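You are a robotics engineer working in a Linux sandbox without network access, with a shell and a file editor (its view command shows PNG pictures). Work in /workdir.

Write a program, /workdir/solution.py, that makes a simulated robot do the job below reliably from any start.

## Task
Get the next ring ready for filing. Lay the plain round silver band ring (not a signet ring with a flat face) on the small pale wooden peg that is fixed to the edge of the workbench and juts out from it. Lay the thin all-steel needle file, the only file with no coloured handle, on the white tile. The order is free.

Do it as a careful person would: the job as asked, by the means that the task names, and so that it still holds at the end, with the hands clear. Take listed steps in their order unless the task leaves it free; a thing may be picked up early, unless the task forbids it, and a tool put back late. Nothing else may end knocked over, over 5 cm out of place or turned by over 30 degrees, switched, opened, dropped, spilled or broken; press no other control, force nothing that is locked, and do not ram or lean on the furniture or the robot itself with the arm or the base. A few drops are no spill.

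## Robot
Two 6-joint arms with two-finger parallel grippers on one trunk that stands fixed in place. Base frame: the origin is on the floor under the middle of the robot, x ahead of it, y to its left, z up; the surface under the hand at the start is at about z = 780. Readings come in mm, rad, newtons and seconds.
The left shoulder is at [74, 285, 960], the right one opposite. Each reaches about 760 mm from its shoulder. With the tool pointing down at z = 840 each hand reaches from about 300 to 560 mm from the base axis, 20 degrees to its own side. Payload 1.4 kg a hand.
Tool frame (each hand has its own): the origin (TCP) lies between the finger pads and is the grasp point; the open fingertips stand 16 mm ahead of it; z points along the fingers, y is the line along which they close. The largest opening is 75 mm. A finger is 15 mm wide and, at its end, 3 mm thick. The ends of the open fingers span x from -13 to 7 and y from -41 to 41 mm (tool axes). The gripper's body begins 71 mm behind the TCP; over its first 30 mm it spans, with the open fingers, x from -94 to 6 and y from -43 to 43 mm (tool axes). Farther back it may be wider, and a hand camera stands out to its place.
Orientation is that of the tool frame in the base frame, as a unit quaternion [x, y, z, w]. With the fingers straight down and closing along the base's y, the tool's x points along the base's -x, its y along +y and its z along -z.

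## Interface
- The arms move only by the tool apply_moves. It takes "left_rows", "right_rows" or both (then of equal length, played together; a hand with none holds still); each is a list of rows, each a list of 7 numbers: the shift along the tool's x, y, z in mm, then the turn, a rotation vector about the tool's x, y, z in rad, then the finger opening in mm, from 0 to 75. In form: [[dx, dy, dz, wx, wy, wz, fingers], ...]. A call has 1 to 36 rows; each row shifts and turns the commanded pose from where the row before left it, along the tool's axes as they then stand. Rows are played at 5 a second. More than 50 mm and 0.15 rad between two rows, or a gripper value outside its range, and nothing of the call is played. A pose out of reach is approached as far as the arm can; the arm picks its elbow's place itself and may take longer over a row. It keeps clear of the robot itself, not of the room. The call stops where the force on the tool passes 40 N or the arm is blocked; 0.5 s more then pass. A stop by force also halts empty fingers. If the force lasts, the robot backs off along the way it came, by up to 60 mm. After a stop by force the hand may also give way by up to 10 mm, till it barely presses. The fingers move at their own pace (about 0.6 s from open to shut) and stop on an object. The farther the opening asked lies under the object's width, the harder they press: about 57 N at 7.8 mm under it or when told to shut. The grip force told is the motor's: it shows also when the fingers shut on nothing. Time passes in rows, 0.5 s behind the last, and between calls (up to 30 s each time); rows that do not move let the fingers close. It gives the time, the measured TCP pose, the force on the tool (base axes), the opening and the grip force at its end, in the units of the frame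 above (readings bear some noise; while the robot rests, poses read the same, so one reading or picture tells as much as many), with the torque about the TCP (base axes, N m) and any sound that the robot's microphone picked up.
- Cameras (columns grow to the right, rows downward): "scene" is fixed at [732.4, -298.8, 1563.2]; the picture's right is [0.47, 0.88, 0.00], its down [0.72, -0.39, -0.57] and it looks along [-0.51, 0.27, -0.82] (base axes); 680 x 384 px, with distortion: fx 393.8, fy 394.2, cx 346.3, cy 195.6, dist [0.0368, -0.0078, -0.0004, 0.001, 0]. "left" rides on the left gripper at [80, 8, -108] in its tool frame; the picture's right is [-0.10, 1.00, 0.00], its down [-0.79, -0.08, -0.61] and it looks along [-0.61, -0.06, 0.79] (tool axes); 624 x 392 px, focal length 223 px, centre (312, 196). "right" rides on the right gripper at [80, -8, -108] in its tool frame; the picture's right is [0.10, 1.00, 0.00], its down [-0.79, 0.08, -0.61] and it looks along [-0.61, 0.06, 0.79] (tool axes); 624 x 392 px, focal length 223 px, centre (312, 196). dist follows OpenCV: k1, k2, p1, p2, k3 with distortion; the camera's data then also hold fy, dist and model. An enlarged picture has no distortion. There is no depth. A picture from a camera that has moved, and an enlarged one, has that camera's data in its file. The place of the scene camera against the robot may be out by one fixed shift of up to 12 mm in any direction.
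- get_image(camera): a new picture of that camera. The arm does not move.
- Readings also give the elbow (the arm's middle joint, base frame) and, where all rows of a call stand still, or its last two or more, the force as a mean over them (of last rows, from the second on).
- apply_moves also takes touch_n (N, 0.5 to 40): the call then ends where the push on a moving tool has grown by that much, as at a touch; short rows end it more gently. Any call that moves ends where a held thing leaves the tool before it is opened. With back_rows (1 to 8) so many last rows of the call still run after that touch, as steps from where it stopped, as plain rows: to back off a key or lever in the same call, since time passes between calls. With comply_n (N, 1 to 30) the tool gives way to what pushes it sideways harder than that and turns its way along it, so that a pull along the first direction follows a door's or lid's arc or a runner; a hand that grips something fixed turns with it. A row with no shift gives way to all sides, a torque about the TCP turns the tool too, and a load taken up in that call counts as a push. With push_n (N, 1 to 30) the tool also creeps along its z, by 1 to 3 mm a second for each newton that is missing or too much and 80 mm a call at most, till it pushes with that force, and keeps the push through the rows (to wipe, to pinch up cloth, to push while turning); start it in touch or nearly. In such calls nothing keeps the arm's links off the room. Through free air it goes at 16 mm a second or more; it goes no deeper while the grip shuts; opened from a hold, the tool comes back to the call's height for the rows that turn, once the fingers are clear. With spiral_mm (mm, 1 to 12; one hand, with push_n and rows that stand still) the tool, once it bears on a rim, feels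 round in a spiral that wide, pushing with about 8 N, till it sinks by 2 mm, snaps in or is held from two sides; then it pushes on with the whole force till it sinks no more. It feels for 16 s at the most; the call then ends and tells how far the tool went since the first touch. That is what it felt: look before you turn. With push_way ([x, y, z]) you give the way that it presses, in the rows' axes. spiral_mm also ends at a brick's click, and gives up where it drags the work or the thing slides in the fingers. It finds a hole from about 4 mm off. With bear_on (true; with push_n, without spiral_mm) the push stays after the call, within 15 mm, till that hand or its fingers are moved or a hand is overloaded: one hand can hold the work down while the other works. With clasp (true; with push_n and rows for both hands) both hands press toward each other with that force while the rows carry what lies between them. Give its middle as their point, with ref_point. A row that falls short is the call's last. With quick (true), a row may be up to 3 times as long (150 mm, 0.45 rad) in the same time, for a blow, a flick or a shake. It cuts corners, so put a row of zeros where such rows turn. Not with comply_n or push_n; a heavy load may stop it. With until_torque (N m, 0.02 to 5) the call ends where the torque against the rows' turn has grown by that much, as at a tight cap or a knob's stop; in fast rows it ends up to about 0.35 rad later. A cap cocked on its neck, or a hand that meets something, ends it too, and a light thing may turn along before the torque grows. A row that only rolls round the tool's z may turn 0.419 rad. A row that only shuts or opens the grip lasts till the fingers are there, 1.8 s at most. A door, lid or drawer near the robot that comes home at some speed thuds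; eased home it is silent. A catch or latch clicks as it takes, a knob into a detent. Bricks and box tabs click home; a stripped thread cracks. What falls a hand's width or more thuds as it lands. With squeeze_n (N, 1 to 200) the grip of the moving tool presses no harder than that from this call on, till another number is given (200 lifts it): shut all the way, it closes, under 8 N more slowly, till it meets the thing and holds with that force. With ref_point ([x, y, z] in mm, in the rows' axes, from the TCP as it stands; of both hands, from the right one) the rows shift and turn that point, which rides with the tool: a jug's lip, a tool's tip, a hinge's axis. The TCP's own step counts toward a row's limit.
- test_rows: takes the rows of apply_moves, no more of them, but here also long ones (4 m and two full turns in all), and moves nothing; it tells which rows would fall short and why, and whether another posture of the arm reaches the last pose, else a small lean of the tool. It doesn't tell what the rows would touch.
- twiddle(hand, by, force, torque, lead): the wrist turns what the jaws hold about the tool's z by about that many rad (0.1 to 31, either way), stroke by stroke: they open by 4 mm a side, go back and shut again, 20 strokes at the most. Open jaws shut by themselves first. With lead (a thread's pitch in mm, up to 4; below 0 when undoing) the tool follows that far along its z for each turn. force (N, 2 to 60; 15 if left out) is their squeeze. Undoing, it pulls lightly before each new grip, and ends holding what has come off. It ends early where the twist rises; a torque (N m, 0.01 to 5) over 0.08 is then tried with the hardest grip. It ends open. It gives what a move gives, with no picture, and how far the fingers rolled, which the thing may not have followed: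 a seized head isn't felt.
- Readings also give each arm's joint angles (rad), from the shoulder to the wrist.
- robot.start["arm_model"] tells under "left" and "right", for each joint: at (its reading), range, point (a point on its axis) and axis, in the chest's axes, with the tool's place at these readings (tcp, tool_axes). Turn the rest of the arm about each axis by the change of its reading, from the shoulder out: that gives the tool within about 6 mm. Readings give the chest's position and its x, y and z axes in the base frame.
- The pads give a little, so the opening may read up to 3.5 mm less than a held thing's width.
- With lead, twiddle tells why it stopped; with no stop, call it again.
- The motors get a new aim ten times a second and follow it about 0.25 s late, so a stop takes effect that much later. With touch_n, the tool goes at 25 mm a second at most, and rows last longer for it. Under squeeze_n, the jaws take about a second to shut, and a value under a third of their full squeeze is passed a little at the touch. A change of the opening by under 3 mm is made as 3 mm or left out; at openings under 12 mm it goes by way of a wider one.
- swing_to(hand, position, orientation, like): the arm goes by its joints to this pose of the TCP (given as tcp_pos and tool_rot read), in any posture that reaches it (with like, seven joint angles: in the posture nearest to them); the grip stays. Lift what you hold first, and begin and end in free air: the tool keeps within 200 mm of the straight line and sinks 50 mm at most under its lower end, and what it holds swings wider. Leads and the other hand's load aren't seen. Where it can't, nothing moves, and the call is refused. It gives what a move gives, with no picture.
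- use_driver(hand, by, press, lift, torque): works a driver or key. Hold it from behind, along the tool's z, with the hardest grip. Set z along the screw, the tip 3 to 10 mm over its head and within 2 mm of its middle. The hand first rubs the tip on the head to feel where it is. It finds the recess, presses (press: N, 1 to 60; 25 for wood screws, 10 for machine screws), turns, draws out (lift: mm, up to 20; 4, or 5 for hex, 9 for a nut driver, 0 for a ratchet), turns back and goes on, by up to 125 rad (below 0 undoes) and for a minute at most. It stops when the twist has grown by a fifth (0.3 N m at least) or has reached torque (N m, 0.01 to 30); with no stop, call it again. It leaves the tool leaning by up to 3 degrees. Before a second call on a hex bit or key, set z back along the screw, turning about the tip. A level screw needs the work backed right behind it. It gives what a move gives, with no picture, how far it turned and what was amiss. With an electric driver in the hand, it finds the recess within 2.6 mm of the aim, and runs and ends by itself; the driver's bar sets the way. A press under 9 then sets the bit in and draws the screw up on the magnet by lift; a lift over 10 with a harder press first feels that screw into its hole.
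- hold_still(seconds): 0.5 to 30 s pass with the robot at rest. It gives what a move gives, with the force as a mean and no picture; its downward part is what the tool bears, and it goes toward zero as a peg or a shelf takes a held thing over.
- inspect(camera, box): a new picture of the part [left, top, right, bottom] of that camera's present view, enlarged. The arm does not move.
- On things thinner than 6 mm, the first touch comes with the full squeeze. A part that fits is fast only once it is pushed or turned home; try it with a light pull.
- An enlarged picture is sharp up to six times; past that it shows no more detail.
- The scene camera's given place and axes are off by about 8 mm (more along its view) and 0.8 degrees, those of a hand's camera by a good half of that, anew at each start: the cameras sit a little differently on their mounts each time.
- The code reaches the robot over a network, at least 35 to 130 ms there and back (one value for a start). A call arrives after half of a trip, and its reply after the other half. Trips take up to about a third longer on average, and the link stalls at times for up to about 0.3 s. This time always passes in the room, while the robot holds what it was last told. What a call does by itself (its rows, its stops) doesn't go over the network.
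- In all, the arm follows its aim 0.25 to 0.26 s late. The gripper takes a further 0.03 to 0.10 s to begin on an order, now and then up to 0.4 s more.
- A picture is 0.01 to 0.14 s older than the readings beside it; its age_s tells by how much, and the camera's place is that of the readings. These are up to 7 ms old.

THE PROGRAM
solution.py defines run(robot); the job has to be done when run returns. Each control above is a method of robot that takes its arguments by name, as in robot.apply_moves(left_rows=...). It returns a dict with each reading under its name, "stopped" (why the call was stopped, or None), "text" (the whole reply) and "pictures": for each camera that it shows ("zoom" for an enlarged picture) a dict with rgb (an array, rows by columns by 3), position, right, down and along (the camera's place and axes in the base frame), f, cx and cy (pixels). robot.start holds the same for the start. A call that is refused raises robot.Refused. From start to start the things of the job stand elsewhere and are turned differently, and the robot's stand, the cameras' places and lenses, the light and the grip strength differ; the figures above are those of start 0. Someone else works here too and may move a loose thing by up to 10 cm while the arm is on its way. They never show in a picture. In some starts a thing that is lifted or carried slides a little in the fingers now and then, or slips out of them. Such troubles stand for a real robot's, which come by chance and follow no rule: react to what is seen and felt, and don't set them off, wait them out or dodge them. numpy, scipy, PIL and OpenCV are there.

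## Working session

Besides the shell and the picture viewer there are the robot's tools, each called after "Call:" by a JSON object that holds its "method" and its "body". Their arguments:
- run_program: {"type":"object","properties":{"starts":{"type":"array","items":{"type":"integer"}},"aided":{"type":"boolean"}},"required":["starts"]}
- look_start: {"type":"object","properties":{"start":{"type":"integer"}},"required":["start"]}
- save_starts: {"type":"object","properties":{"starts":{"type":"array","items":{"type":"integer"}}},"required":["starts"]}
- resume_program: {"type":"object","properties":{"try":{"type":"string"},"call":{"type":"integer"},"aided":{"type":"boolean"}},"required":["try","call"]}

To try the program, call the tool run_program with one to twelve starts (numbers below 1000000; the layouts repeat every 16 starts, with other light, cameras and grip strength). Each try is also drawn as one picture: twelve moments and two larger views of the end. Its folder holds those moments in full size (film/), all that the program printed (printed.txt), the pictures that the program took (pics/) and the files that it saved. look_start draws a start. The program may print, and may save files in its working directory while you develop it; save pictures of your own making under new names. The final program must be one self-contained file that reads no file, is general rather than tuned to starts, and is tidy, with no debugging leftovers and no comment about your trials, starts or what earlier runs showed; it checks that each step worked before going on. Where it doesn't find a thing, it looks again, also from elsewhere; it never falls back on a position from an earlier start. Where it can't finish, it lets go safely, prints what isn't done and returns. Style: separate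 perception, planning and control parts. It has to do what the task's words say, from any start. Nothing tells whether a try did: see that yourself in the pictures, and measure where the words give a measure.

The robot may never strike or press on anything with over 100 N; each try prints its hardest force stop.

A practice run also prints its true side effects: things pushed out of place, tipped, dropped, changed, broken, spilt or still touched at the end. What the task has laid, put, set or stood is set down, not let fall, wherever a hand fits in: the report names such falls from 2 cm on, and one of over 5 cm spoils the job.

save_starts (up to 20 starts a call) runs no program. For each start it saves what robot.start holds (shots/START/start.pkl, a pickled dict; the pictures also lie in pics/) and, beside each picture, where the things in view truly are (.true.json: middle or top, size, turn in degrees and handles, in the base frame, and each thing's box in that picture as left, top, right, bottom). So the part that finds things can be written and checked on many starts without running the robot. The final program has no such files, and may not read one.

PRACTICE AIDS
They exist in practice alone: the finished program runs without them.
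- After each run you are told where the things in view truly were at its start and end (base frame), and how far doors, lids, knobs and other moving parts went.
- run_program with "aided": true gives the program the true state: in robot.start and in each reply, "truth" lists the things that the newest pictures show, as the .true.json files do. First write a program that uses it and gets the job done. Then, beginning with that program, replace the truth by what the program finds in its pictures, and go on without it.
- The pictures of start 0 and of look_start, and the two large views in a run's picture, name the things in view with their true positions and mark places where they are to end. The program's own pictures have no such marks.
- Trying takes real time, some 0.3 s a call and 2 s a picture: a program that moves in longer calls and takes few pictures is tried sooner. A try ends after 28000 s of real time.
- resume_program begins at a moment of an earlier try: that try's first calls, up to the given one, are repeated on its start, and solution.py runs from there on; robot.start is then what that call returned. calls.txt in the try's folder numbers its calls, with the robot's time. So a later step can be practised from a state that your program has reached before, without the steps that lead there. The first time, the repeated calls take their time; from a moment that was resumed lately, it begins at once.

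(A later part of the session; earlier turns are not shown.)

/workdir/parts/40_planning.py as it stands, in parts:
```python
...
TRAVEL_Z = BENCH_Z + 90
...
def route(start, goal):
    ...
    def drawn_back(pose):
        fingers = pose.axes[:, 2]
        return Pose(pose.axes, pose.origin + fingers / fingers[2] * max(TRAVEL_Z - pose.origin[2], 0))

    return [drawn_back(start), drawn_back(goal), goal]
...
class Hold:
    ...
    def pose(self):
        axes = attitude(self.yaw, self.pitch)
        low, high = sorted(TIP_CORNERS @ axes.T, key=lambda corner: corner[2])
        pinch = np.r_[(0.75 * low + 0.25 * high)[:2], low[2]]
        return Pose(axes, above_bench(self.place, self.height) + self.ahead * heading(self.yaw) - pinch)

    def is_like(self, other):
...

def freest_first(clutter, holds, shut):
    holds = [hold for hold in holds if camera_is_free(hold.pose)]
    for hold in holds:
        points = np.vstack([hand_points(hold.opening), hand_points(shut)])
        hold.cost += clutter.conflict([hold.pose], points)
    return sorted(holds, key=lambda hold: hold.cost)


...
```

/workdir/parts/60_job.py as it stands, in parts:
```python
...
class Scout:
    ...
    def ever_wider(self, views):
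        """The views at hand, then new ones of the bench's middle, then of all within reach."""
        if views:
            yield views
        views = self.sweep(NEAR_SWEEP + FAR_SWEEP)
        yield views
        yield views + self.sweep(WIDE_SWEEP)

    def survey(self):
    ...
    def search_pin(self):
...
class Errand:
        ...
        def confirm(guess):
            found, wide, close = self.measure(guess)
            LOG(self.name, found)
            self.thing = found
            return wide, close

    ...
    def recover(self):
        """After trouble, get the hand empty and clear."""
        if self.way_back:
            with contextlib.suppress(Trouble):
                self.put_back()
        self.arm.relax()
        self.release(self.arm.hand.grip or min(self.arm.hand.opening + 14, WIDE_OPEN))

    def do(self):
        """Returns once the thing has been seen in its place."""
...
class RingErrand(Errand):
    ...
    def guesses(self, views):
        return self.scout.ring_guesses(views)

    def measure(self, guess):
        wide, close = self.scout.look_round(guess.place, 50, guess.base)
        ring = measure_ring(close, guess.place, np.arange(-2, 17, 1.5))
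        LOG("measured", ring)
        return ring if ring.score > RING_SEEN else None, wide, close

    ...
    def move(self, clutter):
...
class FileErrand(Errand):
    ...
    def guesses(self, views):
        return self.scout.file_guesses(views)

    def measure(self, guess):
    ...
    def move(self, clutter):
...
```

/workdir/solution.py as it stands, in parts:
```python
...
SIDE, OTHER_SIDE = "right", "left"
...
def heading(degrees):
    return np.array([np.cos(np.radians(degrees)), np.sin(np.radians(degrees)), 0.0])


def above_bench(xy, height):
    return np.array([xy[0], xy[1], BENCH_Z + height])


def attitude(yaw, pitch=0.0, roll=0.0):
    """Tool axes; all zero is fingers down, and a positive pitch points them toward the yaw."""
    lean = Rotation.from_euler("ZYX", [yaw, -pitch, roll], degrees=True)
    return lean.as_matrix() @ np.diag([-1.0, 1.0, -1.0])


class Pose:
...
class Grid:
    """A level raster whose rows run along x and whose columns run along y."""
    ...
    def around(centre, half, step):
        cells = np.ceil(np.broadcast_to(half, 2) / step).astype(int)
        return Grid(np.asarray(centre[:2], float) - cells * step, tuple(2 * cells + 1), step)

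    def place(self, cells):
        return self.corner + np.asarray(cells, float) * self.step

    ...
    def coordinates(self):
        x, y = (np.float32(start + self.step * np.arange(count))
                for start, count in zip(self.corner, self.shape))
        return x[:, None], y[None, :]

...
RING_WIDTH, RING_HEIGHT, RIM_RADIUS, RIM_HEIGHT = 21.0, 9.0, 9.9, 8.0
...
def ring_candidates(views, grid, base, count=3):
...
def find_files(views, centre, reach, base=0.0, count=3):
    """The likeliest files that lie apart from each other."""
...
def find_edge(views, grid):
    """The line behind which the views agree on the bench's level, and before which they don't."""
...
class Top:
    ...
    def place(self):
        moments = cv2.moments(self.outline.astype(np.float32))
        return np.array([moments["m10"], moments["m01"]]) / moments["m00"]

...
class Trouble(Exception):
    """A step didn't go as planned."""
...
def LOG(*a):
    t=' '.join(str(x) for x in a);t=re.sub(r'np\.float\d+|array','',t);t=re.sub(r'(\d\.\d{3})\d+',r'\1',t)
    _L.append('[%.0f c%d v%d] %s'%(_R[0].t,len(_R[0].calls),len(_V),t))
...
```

```bash
cd /workdir && cat parts/60_job.py; cat exp/hook.py
```

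```text
# ======================================================================================
# The job
# ======================================================================================

def poses_of(table):
    return [Pose(attitude(yaw, pitch), place) for place, yaw, pitch in table]


PARKED = {SIDE: Pose(attitude(0), (330, -260, 950)), OTHER_SIDE: Pose(attitude(0), (300, 300, 960))}
NEAR_SWEEP = poses_of([((300, -220, 900), 0, -25), ((300, -150, 900), 0, -25),
                       ((300, -80, 900), 0, -25), ((260, -120, 870), 30, -25),
                       ((260, -180, 870), 0, -25)])
FAR_SWEEP = poses_of([((370, -220, 880), 0, -10), ((370, -90, 880), 15, -10),
                      ((450, -90, 890), 20, 5), ((450, -220, 890), 0, 5),
                      ((520, -180, 880), 0, 18), ((520, -100, 880), 20, 20)])
WIDE_SWEEP = poses_of([((480, 0, 900), 30, 20), ((370, 30, 900), 40, 0), ((270, 10, 900), 45, -15),
                       ((280, -330, 900), 0, -25), ((280, -430, 900), -20, -20),
                       ((400, -430, 900), -20, 0), ((490, -350, 900), -10, 15)])
BENCH = Grid.around((430, -180), (270, 330), 1.0)


class Scout:
    """Looks round the bench with the hand camera, and keeps what is known of it."""

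    def __init__(self, arm):
        self.arm = arm
        self.near_views = []
        self.edge = self.relief = self.pin = self.tile = self.ring = self.file = None

    def sweep(self, poses):
        views = []
        for pose in poses:
            if self.arm.reaches(route(self.arm.tool, pose)):
                self.arm.travel_to(pose)
                views.append(self.arm.look())
        return views

    def look_round(self, place, radius, height):
        """Whole and enlarged views of a place from several sides; none if it is out of reach."""
        wide, close = [], []
        for poses in viewpoints(place):
            poses.sort(key=lambda pose: pose.origin[1], reverse=self.arm.tool.origin[1] > place[1])
            if self.arm.reaches(route(self.arm.tool, poses[0]) + poses[1:]):
                for pose in poses:
                    self.arm.travel_to(pose)
                    wide.append(self.arm.look())
                    close.append(self.arm.close_up(wide[-1], place, radius, height))
                break
        return wide, close

    def ever_wider(self, views):
        """The views at hand, then new ones of the bench's middle, then of all within reach."""
        if views:
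            yield views
        views = self.sweep(NEAR_SWEEP + FAR_SWEEP)
        yield views
        yield views + self.sweep(WIDE_SWEEP)

    def survey(self):
        for shift in ((0, 0, 0), (-10, 35, 0), (0, -35, -10)):
            near = self.arm.calibrate([pose.plus(np.r_[shift, 0, 0, 0]) for pose in NEAR_SWEEP])
            LOG("calibrated", bool(near), self.arm.eye.mount.minus(self.arm.eye.told)[:3], [len(t.weights) for t in self.arm.tracker.ties])
            if near:
                break
        else:
            raise Trouble("the hand camera couldn't be calibrated")
        views = near + self.sweep(FAR_SWEEP)
        self.edge = find_edge(near, Grid.around((240, -150), (75, 180), 1.0))
        self.relief = find_relief(views, BENCH)
        self.tile = find_tile(views, BENCH)
        self.ring = next(iter(self.ring_guesses(views)), None)
        self.file = next(iter(self.file_guesses(views)), None)
        for cells, _ in self.shapes(self.ring, self.file, self.tile):
            self.relief[cv2.dilate(cells, BENCH.disc(7)) > 0] = 0
        self.near_views = near

    def search_pin(self):
        strip = Grid.around((self.edge.offset - 150 * self.edge.slope, -150), (50, 260), 1.0)
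        for views in self.ever_wider(self.near_views):
            for place, height, score in pin_candidates(views, strip, self.edge):
                close = self.look_round(place, 45, height)[1] if score > PIN_SEEN else []
                pin = measure_pin(close, place, height) if close else None
                LOG("pin", place, height, score, pin and (pin.place, pin.height, pin.area))
                if pin and 350 < pin.area < 1800 and pin.margin(pin.place) > 7:
                    return pin
        raise Trouble("the bench pin wasn't found")

    def search_tile(self):
        for views in self.ever_wider([]):
            tile = find_tile(views, BENCH)
            if tile:
                return tile
        raise Trouble("the white tile wasn't found")

    def base_at(self, place):
        """How high over the bench a thing lies at this place."""
        return max([top.height for top in (self.pin, self.tile) if top and top.margin(place) > 0],
                   default=0.0)

    def ring_guesses(self, views):
        rings = ring_candidates(views, Grid(BENCH.corner, tuple(2 * n for n in BENCH.shape), 0.5), 0)
        for top in filter(None, (self.pin, self.tile)):
            rings += ring_candidates(views, Grid.around(top.place, 60, 0.5), top.height, 1)
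        rings.sort(key=lambda ring: -ring.score)
        LOG("ring guesses", [(r.place, r.base, round(r.score, 2)) for r in rings[:3]])
        return [ring for ring in rings[:3] if ring.score > 0.7 * RING_SEEN]

    def file_guesses(self, views):
        files = find_files(views, (400, -170), 330, count=4)
        if self.tile:
            files += find_files(views, self.tile.place, 60, self.tile.height, 1)
        files.sort(key=lambda file: -file.score)
        LOG("file guesses", [(f.place, f.yaw, round(f.score, 2)) for f in files])
        return [file for file in files
                if file.score > FILE_SEEN / 2 and self.edge.inside(*file.place) > -10]

    @staticmethod
    def shapes(*things):
        """The cells that each of the things covers, and its height."""
        for thing in filter(None, things):
            yield thing.cells(BENCH), thing.height

    def clutter(self, moved, close):
        """What is in the way of moving a thing; around it, the close views count as well."""
        patch = Grid.around(np.round(moved.place), 40, 1.0)
        corner = np.round(BENCH.cell(patch.corner)).astype(int)
        spans = (np.clip(start + np.arange(count), 0, size - 1)
                 for start, count, size in zip(corner, patch.shape, BENCH.shape))
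        heights = self.relief.copy()
        near = np.ix_(*spans)
        heights[near] = (heights[near] + find_relief(close, patch)) / 2
        heights *= self.edge.inside(*BENCH.coordinates()) > 3
        known = (self.pin, self.tile, self.ring, self.file)
        for cells, _ in self.shapes(*known):
            heights[cv2.dilate(cells, BENCH.disc(7)) > 0] = 0
        for cells, height in self.shapes(*(thing for thing in known if thing is not moved)):
            heights = np.maximum(heights, cells * np.float32(height))
        return Clutter(BENCH, heights)


class Errand:
    """Bringing one thing to its place: find it, move it, look again, until it lies there."""

    ATTEMPTS = 8
    name = words = widths = None

    def __init__(self, scout):
        self.scout, self.arm = scout, scout.arm
        self.way_back = []
        self.failed_holds = []

    @property
    def thing(self):
        return getattr(self.scout, self.name)

    @thing.setter
    def thing(self, thing):
        setattr(self.scout, self.name, thing)

    def locate(self):
        """Measure the thing where it should be, or else search for it. The close views of it."""
        def confirm(guess):
            found, wide, close = self.measure(guess)
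            LOG(self.name, found)
            self.thing = found
            return wide, close

        def is_far(guess):
            return expected is not None and np.linalg.norm(guess.place - expected.place) > 120

        expected = self.thing
        wide, close = confirm(expected) if expected else ([], [])
        if self.thing:
            return close
        for views in self.scout.ever_wider(wide):
            for guess in sorted(self.guesses(views), key=is_far):
                close = confirm(guess)[1]
                if self.thing:
                    return close
        raise Trouble("it wasn't found")

    def holding(self):
        return self.arm.hand.grip == 0 and self.widths[0] < self.arm.hand.opening < self.widths[1]

    def plan(self, clutter):
        """The best holds to take the thing with and to leave it with."""
        def cost(hold):
            return hold.cost + 15 * sum(map(hold.is_like, self.failed_holds))

        for take in sorted(self.take_holds(clutter), key=cost):
            leave = self.arm.first_reachable([take]) and self.leave_hold(clutter, take)
            if leave:
                LOG("holds", [(h.yaw, h.pitch, h.opening, h.ahead, round(clutter.conflict([h.pose], hand_points(h.opening)), 1)) for h in (take, leave)], round(float(np.linalg.norm(take.place - self.thing.place))))
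                return take, leave
        raise Trouble("it can't be reached")

    def come_down(self, hold, height, tolerance):
        miss = self.arm.settle(hold.pose.raised(height), tolerance)
        LOG("settled", height, hold.pose.raised(height).minus(self.arm.tool)[:3], self.arm.hand.lead)
        if miss > 3.5 + height / 5:
            self.failed_holds.append(hold)
            raise Trouble("something is in the fingers' way")

    def grip(self, hold, squeeze):
        self.arm.set_grip(0, squeeze_n=squeeze)
        LOG("grip", self.arm.hand.opening, hold.pose.minus(self.arm.tool)[:3])
        if not self.holding():
            self.failed_holds.append(hold)
            raise Trouble("the fingers didn't close on it")
        self.way_back = [self.arm.tool]

    def check_held(self):
        if not self.holding():
            raise Trouble("it isn't in the fingers")

    def carry(self, paths):
        path = next((path for path in paths if self.arm.reaches(path, 0)), None)
        if path is None:
            raise Trouble("no way to carry it was found")
        LOG("carry", [p.origin for p in path])
        self.way_back += path
        self.arm.go(path[:1], stride=8.0, pause=0)
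        self.check_held()
        self.arm.go(path[1:], stride=15.0)
        self.check_held()

    def release(self, opening):
        self.way_back = []
        self.arm.set_grip(opening)
        self.arm.nudge(np.r_[0, 0, 25, 0, 0, 0])

    def put_back(self):
        """Set down what is still held where it came from, or note where it was lost."""
        arm, way = self.arm, self.way_back
        if self.holding():
            arm.set_grip(0)
        if not self.holding():
            self.thing.place = arm.tool.apply(TIP_CORNERS.mean(0))[:2]
            return
        here = arm.tool
        gone = [np.linalg.norm((pose.origin - way[0].origin)[:2]) for pose in way + [here]]
        behind = [pose for pose, far in zip(way[1:], gone[1:]) if far <= gone[-1]]
        if behind:
            arm.go([here.raised(behind[-1].origin[2] - here.origin[2])] + behind[::-1])
        arm.touch_down(way[0])

    def recover(self):
        """After trouble, get the hand empty and clear."""
        if self.way_back:
            with contextlib.suppress(Trouble):
                self.put_back()
        self.arm.relax()
        self.release(self.arm.hand.grip or min(self.arm.hand.opening + 14, WIDE_OPEN))

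    def do(self):
        """Returns once the thing has been seen in its place."""
        for attempt in range(self.ATTEMPTS + 1):
            close = self.locate()
            if self.is_done():
                return
            try:
                if attempt < self.ATTEMPTS:
                    self.move(self.scout.clutter(self.thing, close))
            except Trouble as trouble:
                LOG("trouble", trouble, self.arm.hand.opening)
                self.recover()
        raise Trouble("every attempt failed")


class RingErrand(Errand):
    name, words, widths = "ring", "laying the ring on the bench pin", (RING_HEIGHT - 3, RING_WIDTH + 2)

    def locate(self):
        self.scout.pin = self.scout.pin or self.scout.search_pin()
        return super().locate()

    def guesses(self, views):
        return self.scout.ring_guesses(views)

    def measure(self, guess):
        wide, close = self.scout.look_round(guess.place, 50, guess.base)
        ring = measure_ring(close, guess.place, np.arange(-2, 17, 1.5))
        LOG("measured", ring)
        return ring if ring.score > RING_SEEN else None, wide, close

    def is_done(self):
        pin = self.scout.pin
        return np.linalg.norm(self.thing.place - pin.place) < 4 and self.thing.base > pin.height - 4

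    def take_holds(self, clutter):
        ring = self.thing
        return ring_holds(clutter, ring.place, ring.base, (-25, -31), (33, 29, 26), (0, 3))

    def leave_hold(self, clutter, take):
        pin = self.scout.pin
        holds = ring_holds(clutter, pin.place, pin.height, [take.pitch], (42, 34), [take.ahead])
        return self.arm.first_reachable(holds)

    def sight(self, place, base):
        """The ring as seen from where the hand is."""
        view = self.arm.close_up(self.arm.look(), place, RING_WIDTH + 3, base + RIM_HEIGHT)
        ring = measure_ring([view], place, [base])
        LOG("sight ring", ring, ring.place - place)
        return ring

    def take(self, hold):
        arm = self.arm
        arm.travel_to(hold.pose.raised(35), hold.opening)
        for height in (13, 0):
            ring = self.sight(hold.place, self.thing.base)
            if ring.score < RING_SEEN / 2 or np.linalg.norm(ring.place - hold.place) > 4:
                raise Trouble("it has been moved")
            hold.place = self.thing.place = ring.place
            self.come_down(hold, height, tolerance=0.8)
        self.grip(hold, squeeze=25)

    def move(self, clutter):
        arm, pin, ring = self.arm, self.scout.pin, self.thing
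        if abs(ring.base - self.scout.base_at(ring.place)) < 4:
            ring.base = self.scout.base_at(ring.place)
        take, leave = self.plan(clutter)
        self.take(take)
        foot = arm.tool.inverse().apply(above_bench(ring.place, ring.base)) * [1, 0, 1]
        band = foot + [RING_WIDTH / 2 * heading(a) @ arm.tool.axes for a in range(0, 360, 20)]
        goal = above_bench(pin.place, pin.height)
        pose = pose_with(leave.pose.axes, foot, goal)
        over_bench = (0 if pin.margin(ring.place) > 0 else RING_WIDTH, 0, 0)
        self.carry(carries(clutter, arm.tool, pose, band, pose.origin[2] + np.arange(9, 35, 6),
                           over_bench))
        seen = arm.tool.apply(foot)
        held = self.sight(seen[:2], seen[2] - BENCH_Z)
        held_foot = arm.tool.inverse().apply(above_bench(held.place, held.base))
        if held.score > RING_SEEN / 2 and abs(held_foot[1]) < 2.5:
            pose = pose_with(leave.pose.axes, held_foot * [1, 0, 1], goal)
        arm.settle(pose.raised(4), tolerance=0.6)
        self.check_held()
        arm.touch_down(pose)
        LOG("touch", pose.minus(arm.tool)[:3], arm.hand.opening, arm.hand.lead)
        self.thing = Ring(pin.place, pin.height)
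        self.release(leave.opening)


class FileErrand(Errand):
    name, words, widths = "file", "laying the all-steel file on the white tile", (0.7, 5.5)

    def locate(self):
        self.scout.tile = self.scout.tile or self.scout.search_tile()
        return super().locate()

    def guesses(self, views):
        return self.scout.file_guesses(views)

    def measure(self, guess):
        scout = self.scout
        wide, close = scout.look_round(guess.place, 85, guess.base)
        if scout.tile.margin(guess.place) > -30:
            around = Grid.around(scout.tile.place, 160, 1.0)
            scout.tile = find_tile(wide, around) or scout.search_tile()
            LOG("tile", scout.tile.place, scout.tile.area)
        for bases in ((0,), (4, 8, 12)):
            guesses = (File(guess.place, guess.yaw, scout.base_at(guess.place) + b) for b in bases)
            files = filter(None, (measure_file(close, g, reach=15, swing=10) for g in guesses))
            file = max(files, key=lambda file: file.score, default=None)
            LOG("measured", file)
            if file and file.score > FILE_SEEN:
                return file, wide, close
        return None, wide, close

    def is_done(self):
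        tile = self.scout.tile
        inside = tile.margin(self.thing.place) > 0.5 * tile.margin(tile.place)
        return inside and self.thing.base == tile.height

    def take_holds(self, clutter):
        return file_holds(clutter, self.thing, self.scout.base_at(self.thing.place))

    def leave_hold(self, clutter, take):
        ahead = (self.thing.place - take.place) @ heading(take.yaw)[:2]
        return self.arm.first_reachable(tile_holds(clutter, self.scout.tile, ahead, take.pitch))

    def take(self, hold):
        arm, known = self.arm, self.thing
        across = heading(known.yaw + 90)[:2]
        arm.travel_to(hold.pose.raised(50), hold.opening)
        for height in (14, 5):
            file = measure_file([arm.close_up(arm.look(), known.place, 80, known.base)], known)
            LOG("sight file", file, file and file.place - known.place)
            if file is None or file.score < FILE_SEEN / 3:
                raise Trouble("it has been moved")
            hold.place = hold.place + across * ((file.along(-12) - hold.place) @ across)
            self.come_down(hold, height, tolerance=1.5)
        arm.touch_down(hold.pose)
        LOG("touch", hold.pose.minus(arm.tool)[:3], arm.hand.lead)
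        self.grip(hold, squeeze=30)

    def moved_tile(self):
        """The tile, if it shows elsewhere than it was; the fingers may hide its far part."""
        known = self.scout.tile
        tile = find_tile([self.arm.look()], Grid.around(known.place, 170, 1.0))
        LOG("tile seen", tile and (tile.place, tile.area), self.arm.hand.opening)
        return tile if tile and min(map(known.margin, tile.outline)) < -12 else None

    def move(self, clutter):
        arm, file = self.arm, self.thing
        take, leave = self.plan(clutter)
        self.take(take)
        rod = arm.tool.inverse().apply([above_bench(place, file.base) for place in
                                        file.along(np.linspace(-0.5, 0.5, 50) * FILE_LENGTH)])
        levels = arm.tool.origin[2] - take.height + np.array([32, 39, 46])
        self.carry(carries(clutter, arm.tool, leave.pose, rod, levels))
        if tile := self.moved_tile():
            self.scout.tile = tile
            leave = self.leave_hold(clutter, take)
            if leave is None:
                raise Trouble("the tile has been moved out of reach")
            self.carry(carries(clutter, arm.tool, leave.pose, rod, levels))
        arm.settle(leave.pose.raised(10), tolerance=2)
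        self.check_held()
        arm.touch_down(leave.pose)
        LOG("touch", leave.pose.minus(arm.tool)[:3], arm.hand.opening, arm.hand.lead)
        arm.ease_off()
        LOG("eased", leave.pose.minus(arm.tool)[:3])
        self.thing = File(self.scout.tile.place, file.yaw + leave.yaw - take.yaw, leave.height)
        self.release(leave.opening)


def run(robot):
    arm = Arm(robot)
    scout = Scout(arm)
    ring, file = RingErrand(scout), FileErrand(scout)
    undone = {}
    try:
        Hand(robot, OTHER_SIDE).move([PARKED[OTHER_SIDE]])
        scout.survey()
    except Trouble as trouble:
        undone = {ring: trouble, file: trouble}
    # The hand passes close by the pin for the file, so the ring is looked at once more.
    for errand in () if undone else (ring, file, ring):
        try:
            errand.do()
            undone.pop(errand, None)
        except Trouble as trouble:
            undone[errand] = trouble
    with contextlib.suppress(Trouble):
        arm.travel_to(PARKED[SIDE])
    for errand, trouble in undone.items():
        print(f"Not done: {errand.words}; {trouble}.")


import pickle,time,traceback,re
np.set_printoptions(precision=1,suppress=True,linewidth=200)
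_L=[];_V=[];_R=[None]
def LOG(*a):
    t=' '.join(str(x) for x in a);t=re.sub(r'np\.float\d+|array','',t);t=re.sub(r'(\d\.\d{3})\d+',r'\1',t)
    _L.append('[%.0f c%d v%d] %s'%(_R[0].t,len(_R[0].calls),len(_V),t))
class Rec:
    def __init__(s,robot):
        s.r=robot;s.start=robot.start;s.Refused=robot.Refused;s.calls=[];s.t=0
    def __getattr__(s,name):
        f=getattr(s.r,name)
        def g(**kw):
            try: d=f(**kw)
            except s.Refused as e: LOG('!! refused',name,e);raise
            s.t=d.get('time',s.t);s.calls.append((name,kw,{k:v for k,v in d.items() if k!='pictures'}))
            if name=='apply_moves' and (d['stopped'] or 'out of reach' in d['text'] or 'sound' in d['text'] or 'heard' in d['text']): LOG('!!',d['stopped'],[l for l in d['text'].split('\n') if not re.match(r'(left|right|chest|time)',l)])
            return d
        return g
_vi=View.__init__
def _vinit(s,*a): _vi(s,*a);_V.append(s)
View.__init__=_vinit
_run=run
_ji=Scout.__init__;_J=[]
def _jinit(s,*a): _ji(s,*a);_J.append(s)
Scout.__init__=_jinit
def run(robot):
    _L.clear();_V.clear();_J.clear();r=_R[0]=Rec(robot);t0=time.process_time()
    try: _run(r)
    except Exception: LOG(traceback.format_exc());print(traceback.format_exc()[-300:])
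    LOG('cpu',time.process_time()-t0)
    open('log.txt','w').write('\n'.join(_L)+'\n')
    out={}
    for t,v in enumerate(_V[:130]):
        st=v.station
        out[t]=dict(rgb=v.rgb,lens=v.lens,tool=(st.tool.axes,st.tool.origin),mount=(st.eye.mount.axes,st.eye.mount.origin),opening=st.reading.opening,read=(st.reading.pose.axes,st.reading.pose.origin))
    j=_J[0];ex={k:(dict(vars(v)) if hasattr(v,'__dict__') else v) for k,v in vars(j).items() if k in('pin','tile','ring','file','edge','relief')}
    pickle.dump(dict(views=out,extra=ex),open('views.pkl','wb'))
    pickle.dump(dict(start={k:v for k,v in r.start.items() if k!='pictures'},calls=r.calls),open('calls.pkl','wb'))
```

```bash
cd /workdir && python3 - <<'EOF'
import re
def sub(path, pairs):
    s=open(path).read()
    for a,b in pairs:
        assert s.count(a)==1,(path,a,s.count(a))
        s=s.replace(a,b)
    open(path,'w').write(s)

sub('parts/40_planning.py',[
("""        fingers = pose.axes[:, 2]
        return Pose(pose.axes, pose.origin + fingers / fingers[2] * max(TRAVEL_Z - pose.origin[2], 0))
""","""        fingers, rise = pose.axes[:, 2], max(TRAVEL_Z - pose.origin[2], 0)
        return Pose(pose.axes, pose.origin + fingers / fingers[2] * rise)
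"""),
("""        return Pose(axes, above_bench(self.place, self.height) + self.ahead * heading(self.yaw) - pinch)
""","""        spot = above_bench(self.place, self.height) + self.ahead * heading(self.yaw)
        return Pose(axes, spot - pinch)
"""),
("""    holds = []
    for yaw, pitch, opening, ahead in itertools.product(range(-60, 111, 5), pitches, openings, shifts):
""","""    holds = []
    yaws = range(-60, 111, 5)
    for yaw, pitch, opening, ahead in itertools.product(yaws, pitches, openings, shifts):
"""),
('''def freest_first(clutter, holds, shut):
''','''def freest_first(clutter, holds, shut):
    """The holds by their cost, with the risk of touching things with open or shut fingers."""
'''),
])

sub('parts/60_job.py',[
("""PARKED = {SIDE: Pose(attitude(0), (330, -260, 950)), OTHER_SIDE: Pose(attitude(0), (300, 300, 960))}
""","""PARKED = {SIDE: Pose(attitude(0), (330, -260, 950)), OTHER_SIDE: Pose(attitude(0), (300, 300, 960))}

# Poses from which the hand camera sees the bench's near edge, its middle, and its sides.
"""),
("""BENCH = Grid.around((430, -180), (270, 330), 1.0)
""","""
# The areas that are searched: what the arm reaches of the bench, and the strip before the robot.
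BENCH_MIDDLE, BENCH_REACH = (400, -170), 330
BENCH = Grid.around((430, -180), (270, BENCH_REACH), 1.0)
NEAR_STRIP = Grid.around((240, -150), (75, 180), 1.0)
"""),
("find_edge(near, Grid.around((240, -150), (75, 180), 1.0))","find_edge(near, NEAR_STRIP)"),
("find_files(views, (400, -170), 330, count=4)","find_files(views, BENCH_MIDDLE, BENCH_REACH, count=4)"),
('''    def survey(self):
''','''    def survey(self):
        """Calibrate, and get a first notion of where everything is and how high it stands."""
'''),
('''    def search_pin(self):
        strip = Grid.around((self.edge.offset - 150 * self.edge.slope, -150), (50, 260), 1.0)
''','''    def search_pin(self):
        middle = NEAR_STRIP.coordinates()[1].mean(dtype=float)
        strip = Grid.around((self.edge.offset + self.edge.slope * middle, middle), (50, 260), 1.0)
'''),
("""        rings = ring_candidates(views, Grid(BENCH.corner, tuple(2 * n for n in BENCH.shape), 0.5), 0)
""","""        fine = Grid(BENCH.corner, tuple(2 * n for n in BENCH.shape), BENCH.step / 2)
        rings = ring_candidates(views, fine, 0)
"""),
('''    """Bringing one thing to its place: find it, move it, look again, until it lies there."""
''','''    """Bringing one thing to its place: find it, move it, look again, until it lies there.

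    Each kind of thing gives its own guesses, measure, is_done, take_holds, leave_hold and move.
    """
'''),
('''        def confirm(guess):
            found, wide, close = self.measure(guess)
            LOG(self.name, found)
            self.thing = found
            return wide, close

        def is_far(guess):
            return expected is not None and np.linalg.norm(guess.place - expected.place) > 120

        expected = self.thing
        wide, close = confirm(expected) if expected else ([], [])
        if self.thing:
            return close
        for views in self.scout.ever_wider(wide):
            for guess in sorted(self.guesses(views), key=is_far):
                close = confirm(guess)[1]
                if self.thing:
''','''        def is_far(guess):
            return expected is not None and np.linalg.norm(guess.place - expected.place) > 120

        expected, wide = self.thing, []
        if expected:
            self.thing, wide, close = self.measure(expected)
            LOG(self.name, self.thing)
            if self.thing:
                return close
        for views in self.scout.ever_wider(wide):
            for guess in sorted(self.guesses(views), key=is_far):
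                self.thing, _, close = self.measure(guess)
                LOG(self.name, self.thing)
                if self.thing:
'''),
('''    name, words, widths = "ring", "laying the ring on the bench pin", (RING_HEIGHT - 3, RING_WIDTH + 2)
''','''    name, words = "ring", "laying the ring on the bench pin"
    widths = RING_HEIGHT - 3, RING_WIDTH + 2
'''),
('''    name, words, widths = "file", "laying the all-steel file on the white tile", (0.7, 5.5)
''','''    name, words = "file", "laying the all-steel file on the white tile"
    widths = 0.7, 5.5
'''),
])
EOF
cat > final.sh <<'EOF'
#!/bin/bash
cd /workdir; cat parts/*.py | grep -v '^\s*LOG(' > solution.py
python3 - <<'PY'
import ast,re,collections
s=open('solution.py').read().rstrip('\n')+'\n'
open('solution.py','w').write(s)
t=ast.parse(s)
for i,l in enumerate(s.split('\n'),1):
    if len(l)>100 or l!=l.rstrip() or 'LOG' in l: print('line',i,len(l),l[:120])
words=collections.Counter(re.findall(r'[A-Za-z_]\w*',s))
for n in ast.walk(t):
    if isinstance(n,(ast.FunctionDef,ast.ClassDef)) and words[n.name]<2 and not n.name.startswith('__'): print('unused def',n.name)
    if isinstance(n,ast.Name) and isinstance(n.ctx,ast.Store) and words[n.id]<2: print('unused name',n.id)
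    if isinstance(n,ast.FunctionDef):
        st={x.id for x in ast.walk(n) if isinstance(x,ast.Name) and isinstance(x.ctx,ast.Store)}|{a.arg for a in n.args.args}
        ld={x.id for x in ast.walk(n) if isinstance(x,ast.Name) and isinstance(x.ctx,ast.Load)}
        for v in st-ld-{'_','self'}: print('unused local',n.name,v)
    if isinstance(n,ast.ExceptHandler) and n.name and not any(isinstance(x,ast.Name) and x.id==n.name for b in n.body for x in ast.walk(b)): print('unused exception name',n.lineno)
print(len(s.split('\n')),'lines')
PY
md5sum solution.py
EOF
chmod +x final.sh; ./final.sh; grep -n -B3 '^# =====' solution.py | head -80
```

```text
unused local smoothest_levels total
unused exception name 1579
1754 lines
4a5db51d5407b5121ff4c0d44fea253b  solution.py
21-WIDE_OPEN = 75.0
22-
23-
24:# ======================================================================================
25-# Geometry
26:# ======================================================================================
--
241-        return pose, joints
242-
243-
244:# ======================================================================================
245-# Perception: pictures, and where they were taken from
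246:# ======================================================================================
--
557-                station.tool = station.tool.plus(step[slots[id(station)]])
558-
559-
560:# ======================================================================================
561-# Perception: the things on the bench
562:# ======================================================================================
--
940-    return max(found, key=lambda pair: pair[0])[1]
941-
942-
943:# ======================================================================================
944-# Planning
945:# ======================================================================================
--
1103-    return [path for _, path in sorted(found, key=lambda pair: pair[0])]
1104-
1105-
1106:# ======================================================================================
1107-# Control
1108:# ======================================================================================
--
1314-        self.drive([], grip=opening, pause=6, **options)
1315-
1316-
1317:# ======================================================================================
1318-# The job
1319:# ======================================================================================
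```

```bash
cd /workdir && python3 - <<'EOF'
def sub(path, pairs):
    s=open(path).read()
    for a,b in pairs:
        assert s.count(a)==1,(path,a,s.count(a))
        s=s.replace(a,b)
    open(path,'w').write(s)
sub('parts/60_job.py',[
('''        """Returns once the thing has been seen in its place."""
''','''        """Returns once the thing has been seen in its place."""
        reason = "it didn't stay there"
'''),
('''                self.recover()
        raise Trouble("every attempt failed")
''','''                reason = str(trouble)
                self.recover()
        raise Trouble(reason)
'''),
('''    # The hand passes close by the pin for the file, so the ring is looked at once more.
    for errand in () if undone else (ring, file, ring):
        try:
            errand.do()
            undone.pop(errand, None)
        except Trouble as trouble:
            undone[errand] = trouble
''','''    else:
        # The hand passes close by the pin for the file, so the ring is looked at once more.
        for errand in (ring, file, ring):
            try:
                errand.do()
                undone.pop(errand, None)
            except Trouble as trouble:
                undone[errand] = trouble
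'''),
])
EOF
./final.sh; tail -40 solution.py; python3 -c "
import solution as s
print(s.NEAR_STRIP.coordinates()[1].mean(dtype=float))"; cp solution.py exp/final_a.py
```

```text
unused local smoothest_levels total
1757 lines
370d21cad61302f71e16e39a428b9c9d  solution.py
        rod = arm.tool.inverse().apply([above_bench(place, file.base) for place in
                                        file.along(np.linspace(-0.5, 0.5, 50) * FILE_LENGTH)])
        levels = arm.tool.origin[2] - take.height + np.array([32, 39, 46])
        self.carry(carries(clutter, arm.tool, leave.pose, rod, levels))
        if tile := self.moved_tile():
            self.scout.tile = tile
            leave = self.leave_hold(clutter, take)
            if leave is None:
                raise Trouble("the tile has been moved out of reach")
            self.carry(carries(clutter, arm.tool, leave.pose, rod, levels))
        arm.settle(leave.pose.raised(10), tolerance=2)
        self.check_held()
        arm.touch_down(leave.pose)
        arm.ease_off()
        self.thing = File(self.scout.tile.place, file.yaw + leave.yaw - take.yaw, leave.height)
        self.release(leave.opening)


def run(robot):
    arm = Arm(robot)
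    scout = Scout(arm)
    ring, file = RingErrand(scout), FileErrand(scout)
    undone = {}
    try:
        Hand(robot, OTHER_SIDE).move([PARKED[OTHER_SIDE]])
        scout.survey()
    except Trouble as trouble:
        undone = {ring: trouble, file: trouble}
    else:
        # The hand passes close by the pin for the file, so the ring is looked at once more.
        for errand in (ring, file, ring):
            try:
                errand.do()
                undone.pop(errand, None)
            except Trouble as trouble:
                undone[errand] = trouble
    with contextlib.suppress(Trouble):
        arm.travel_to(PARKED[SIDE])
    for errand, trouble in undone.items():
        print(f"Not done: {errand.words}; {trouble}.")
-150.0
```

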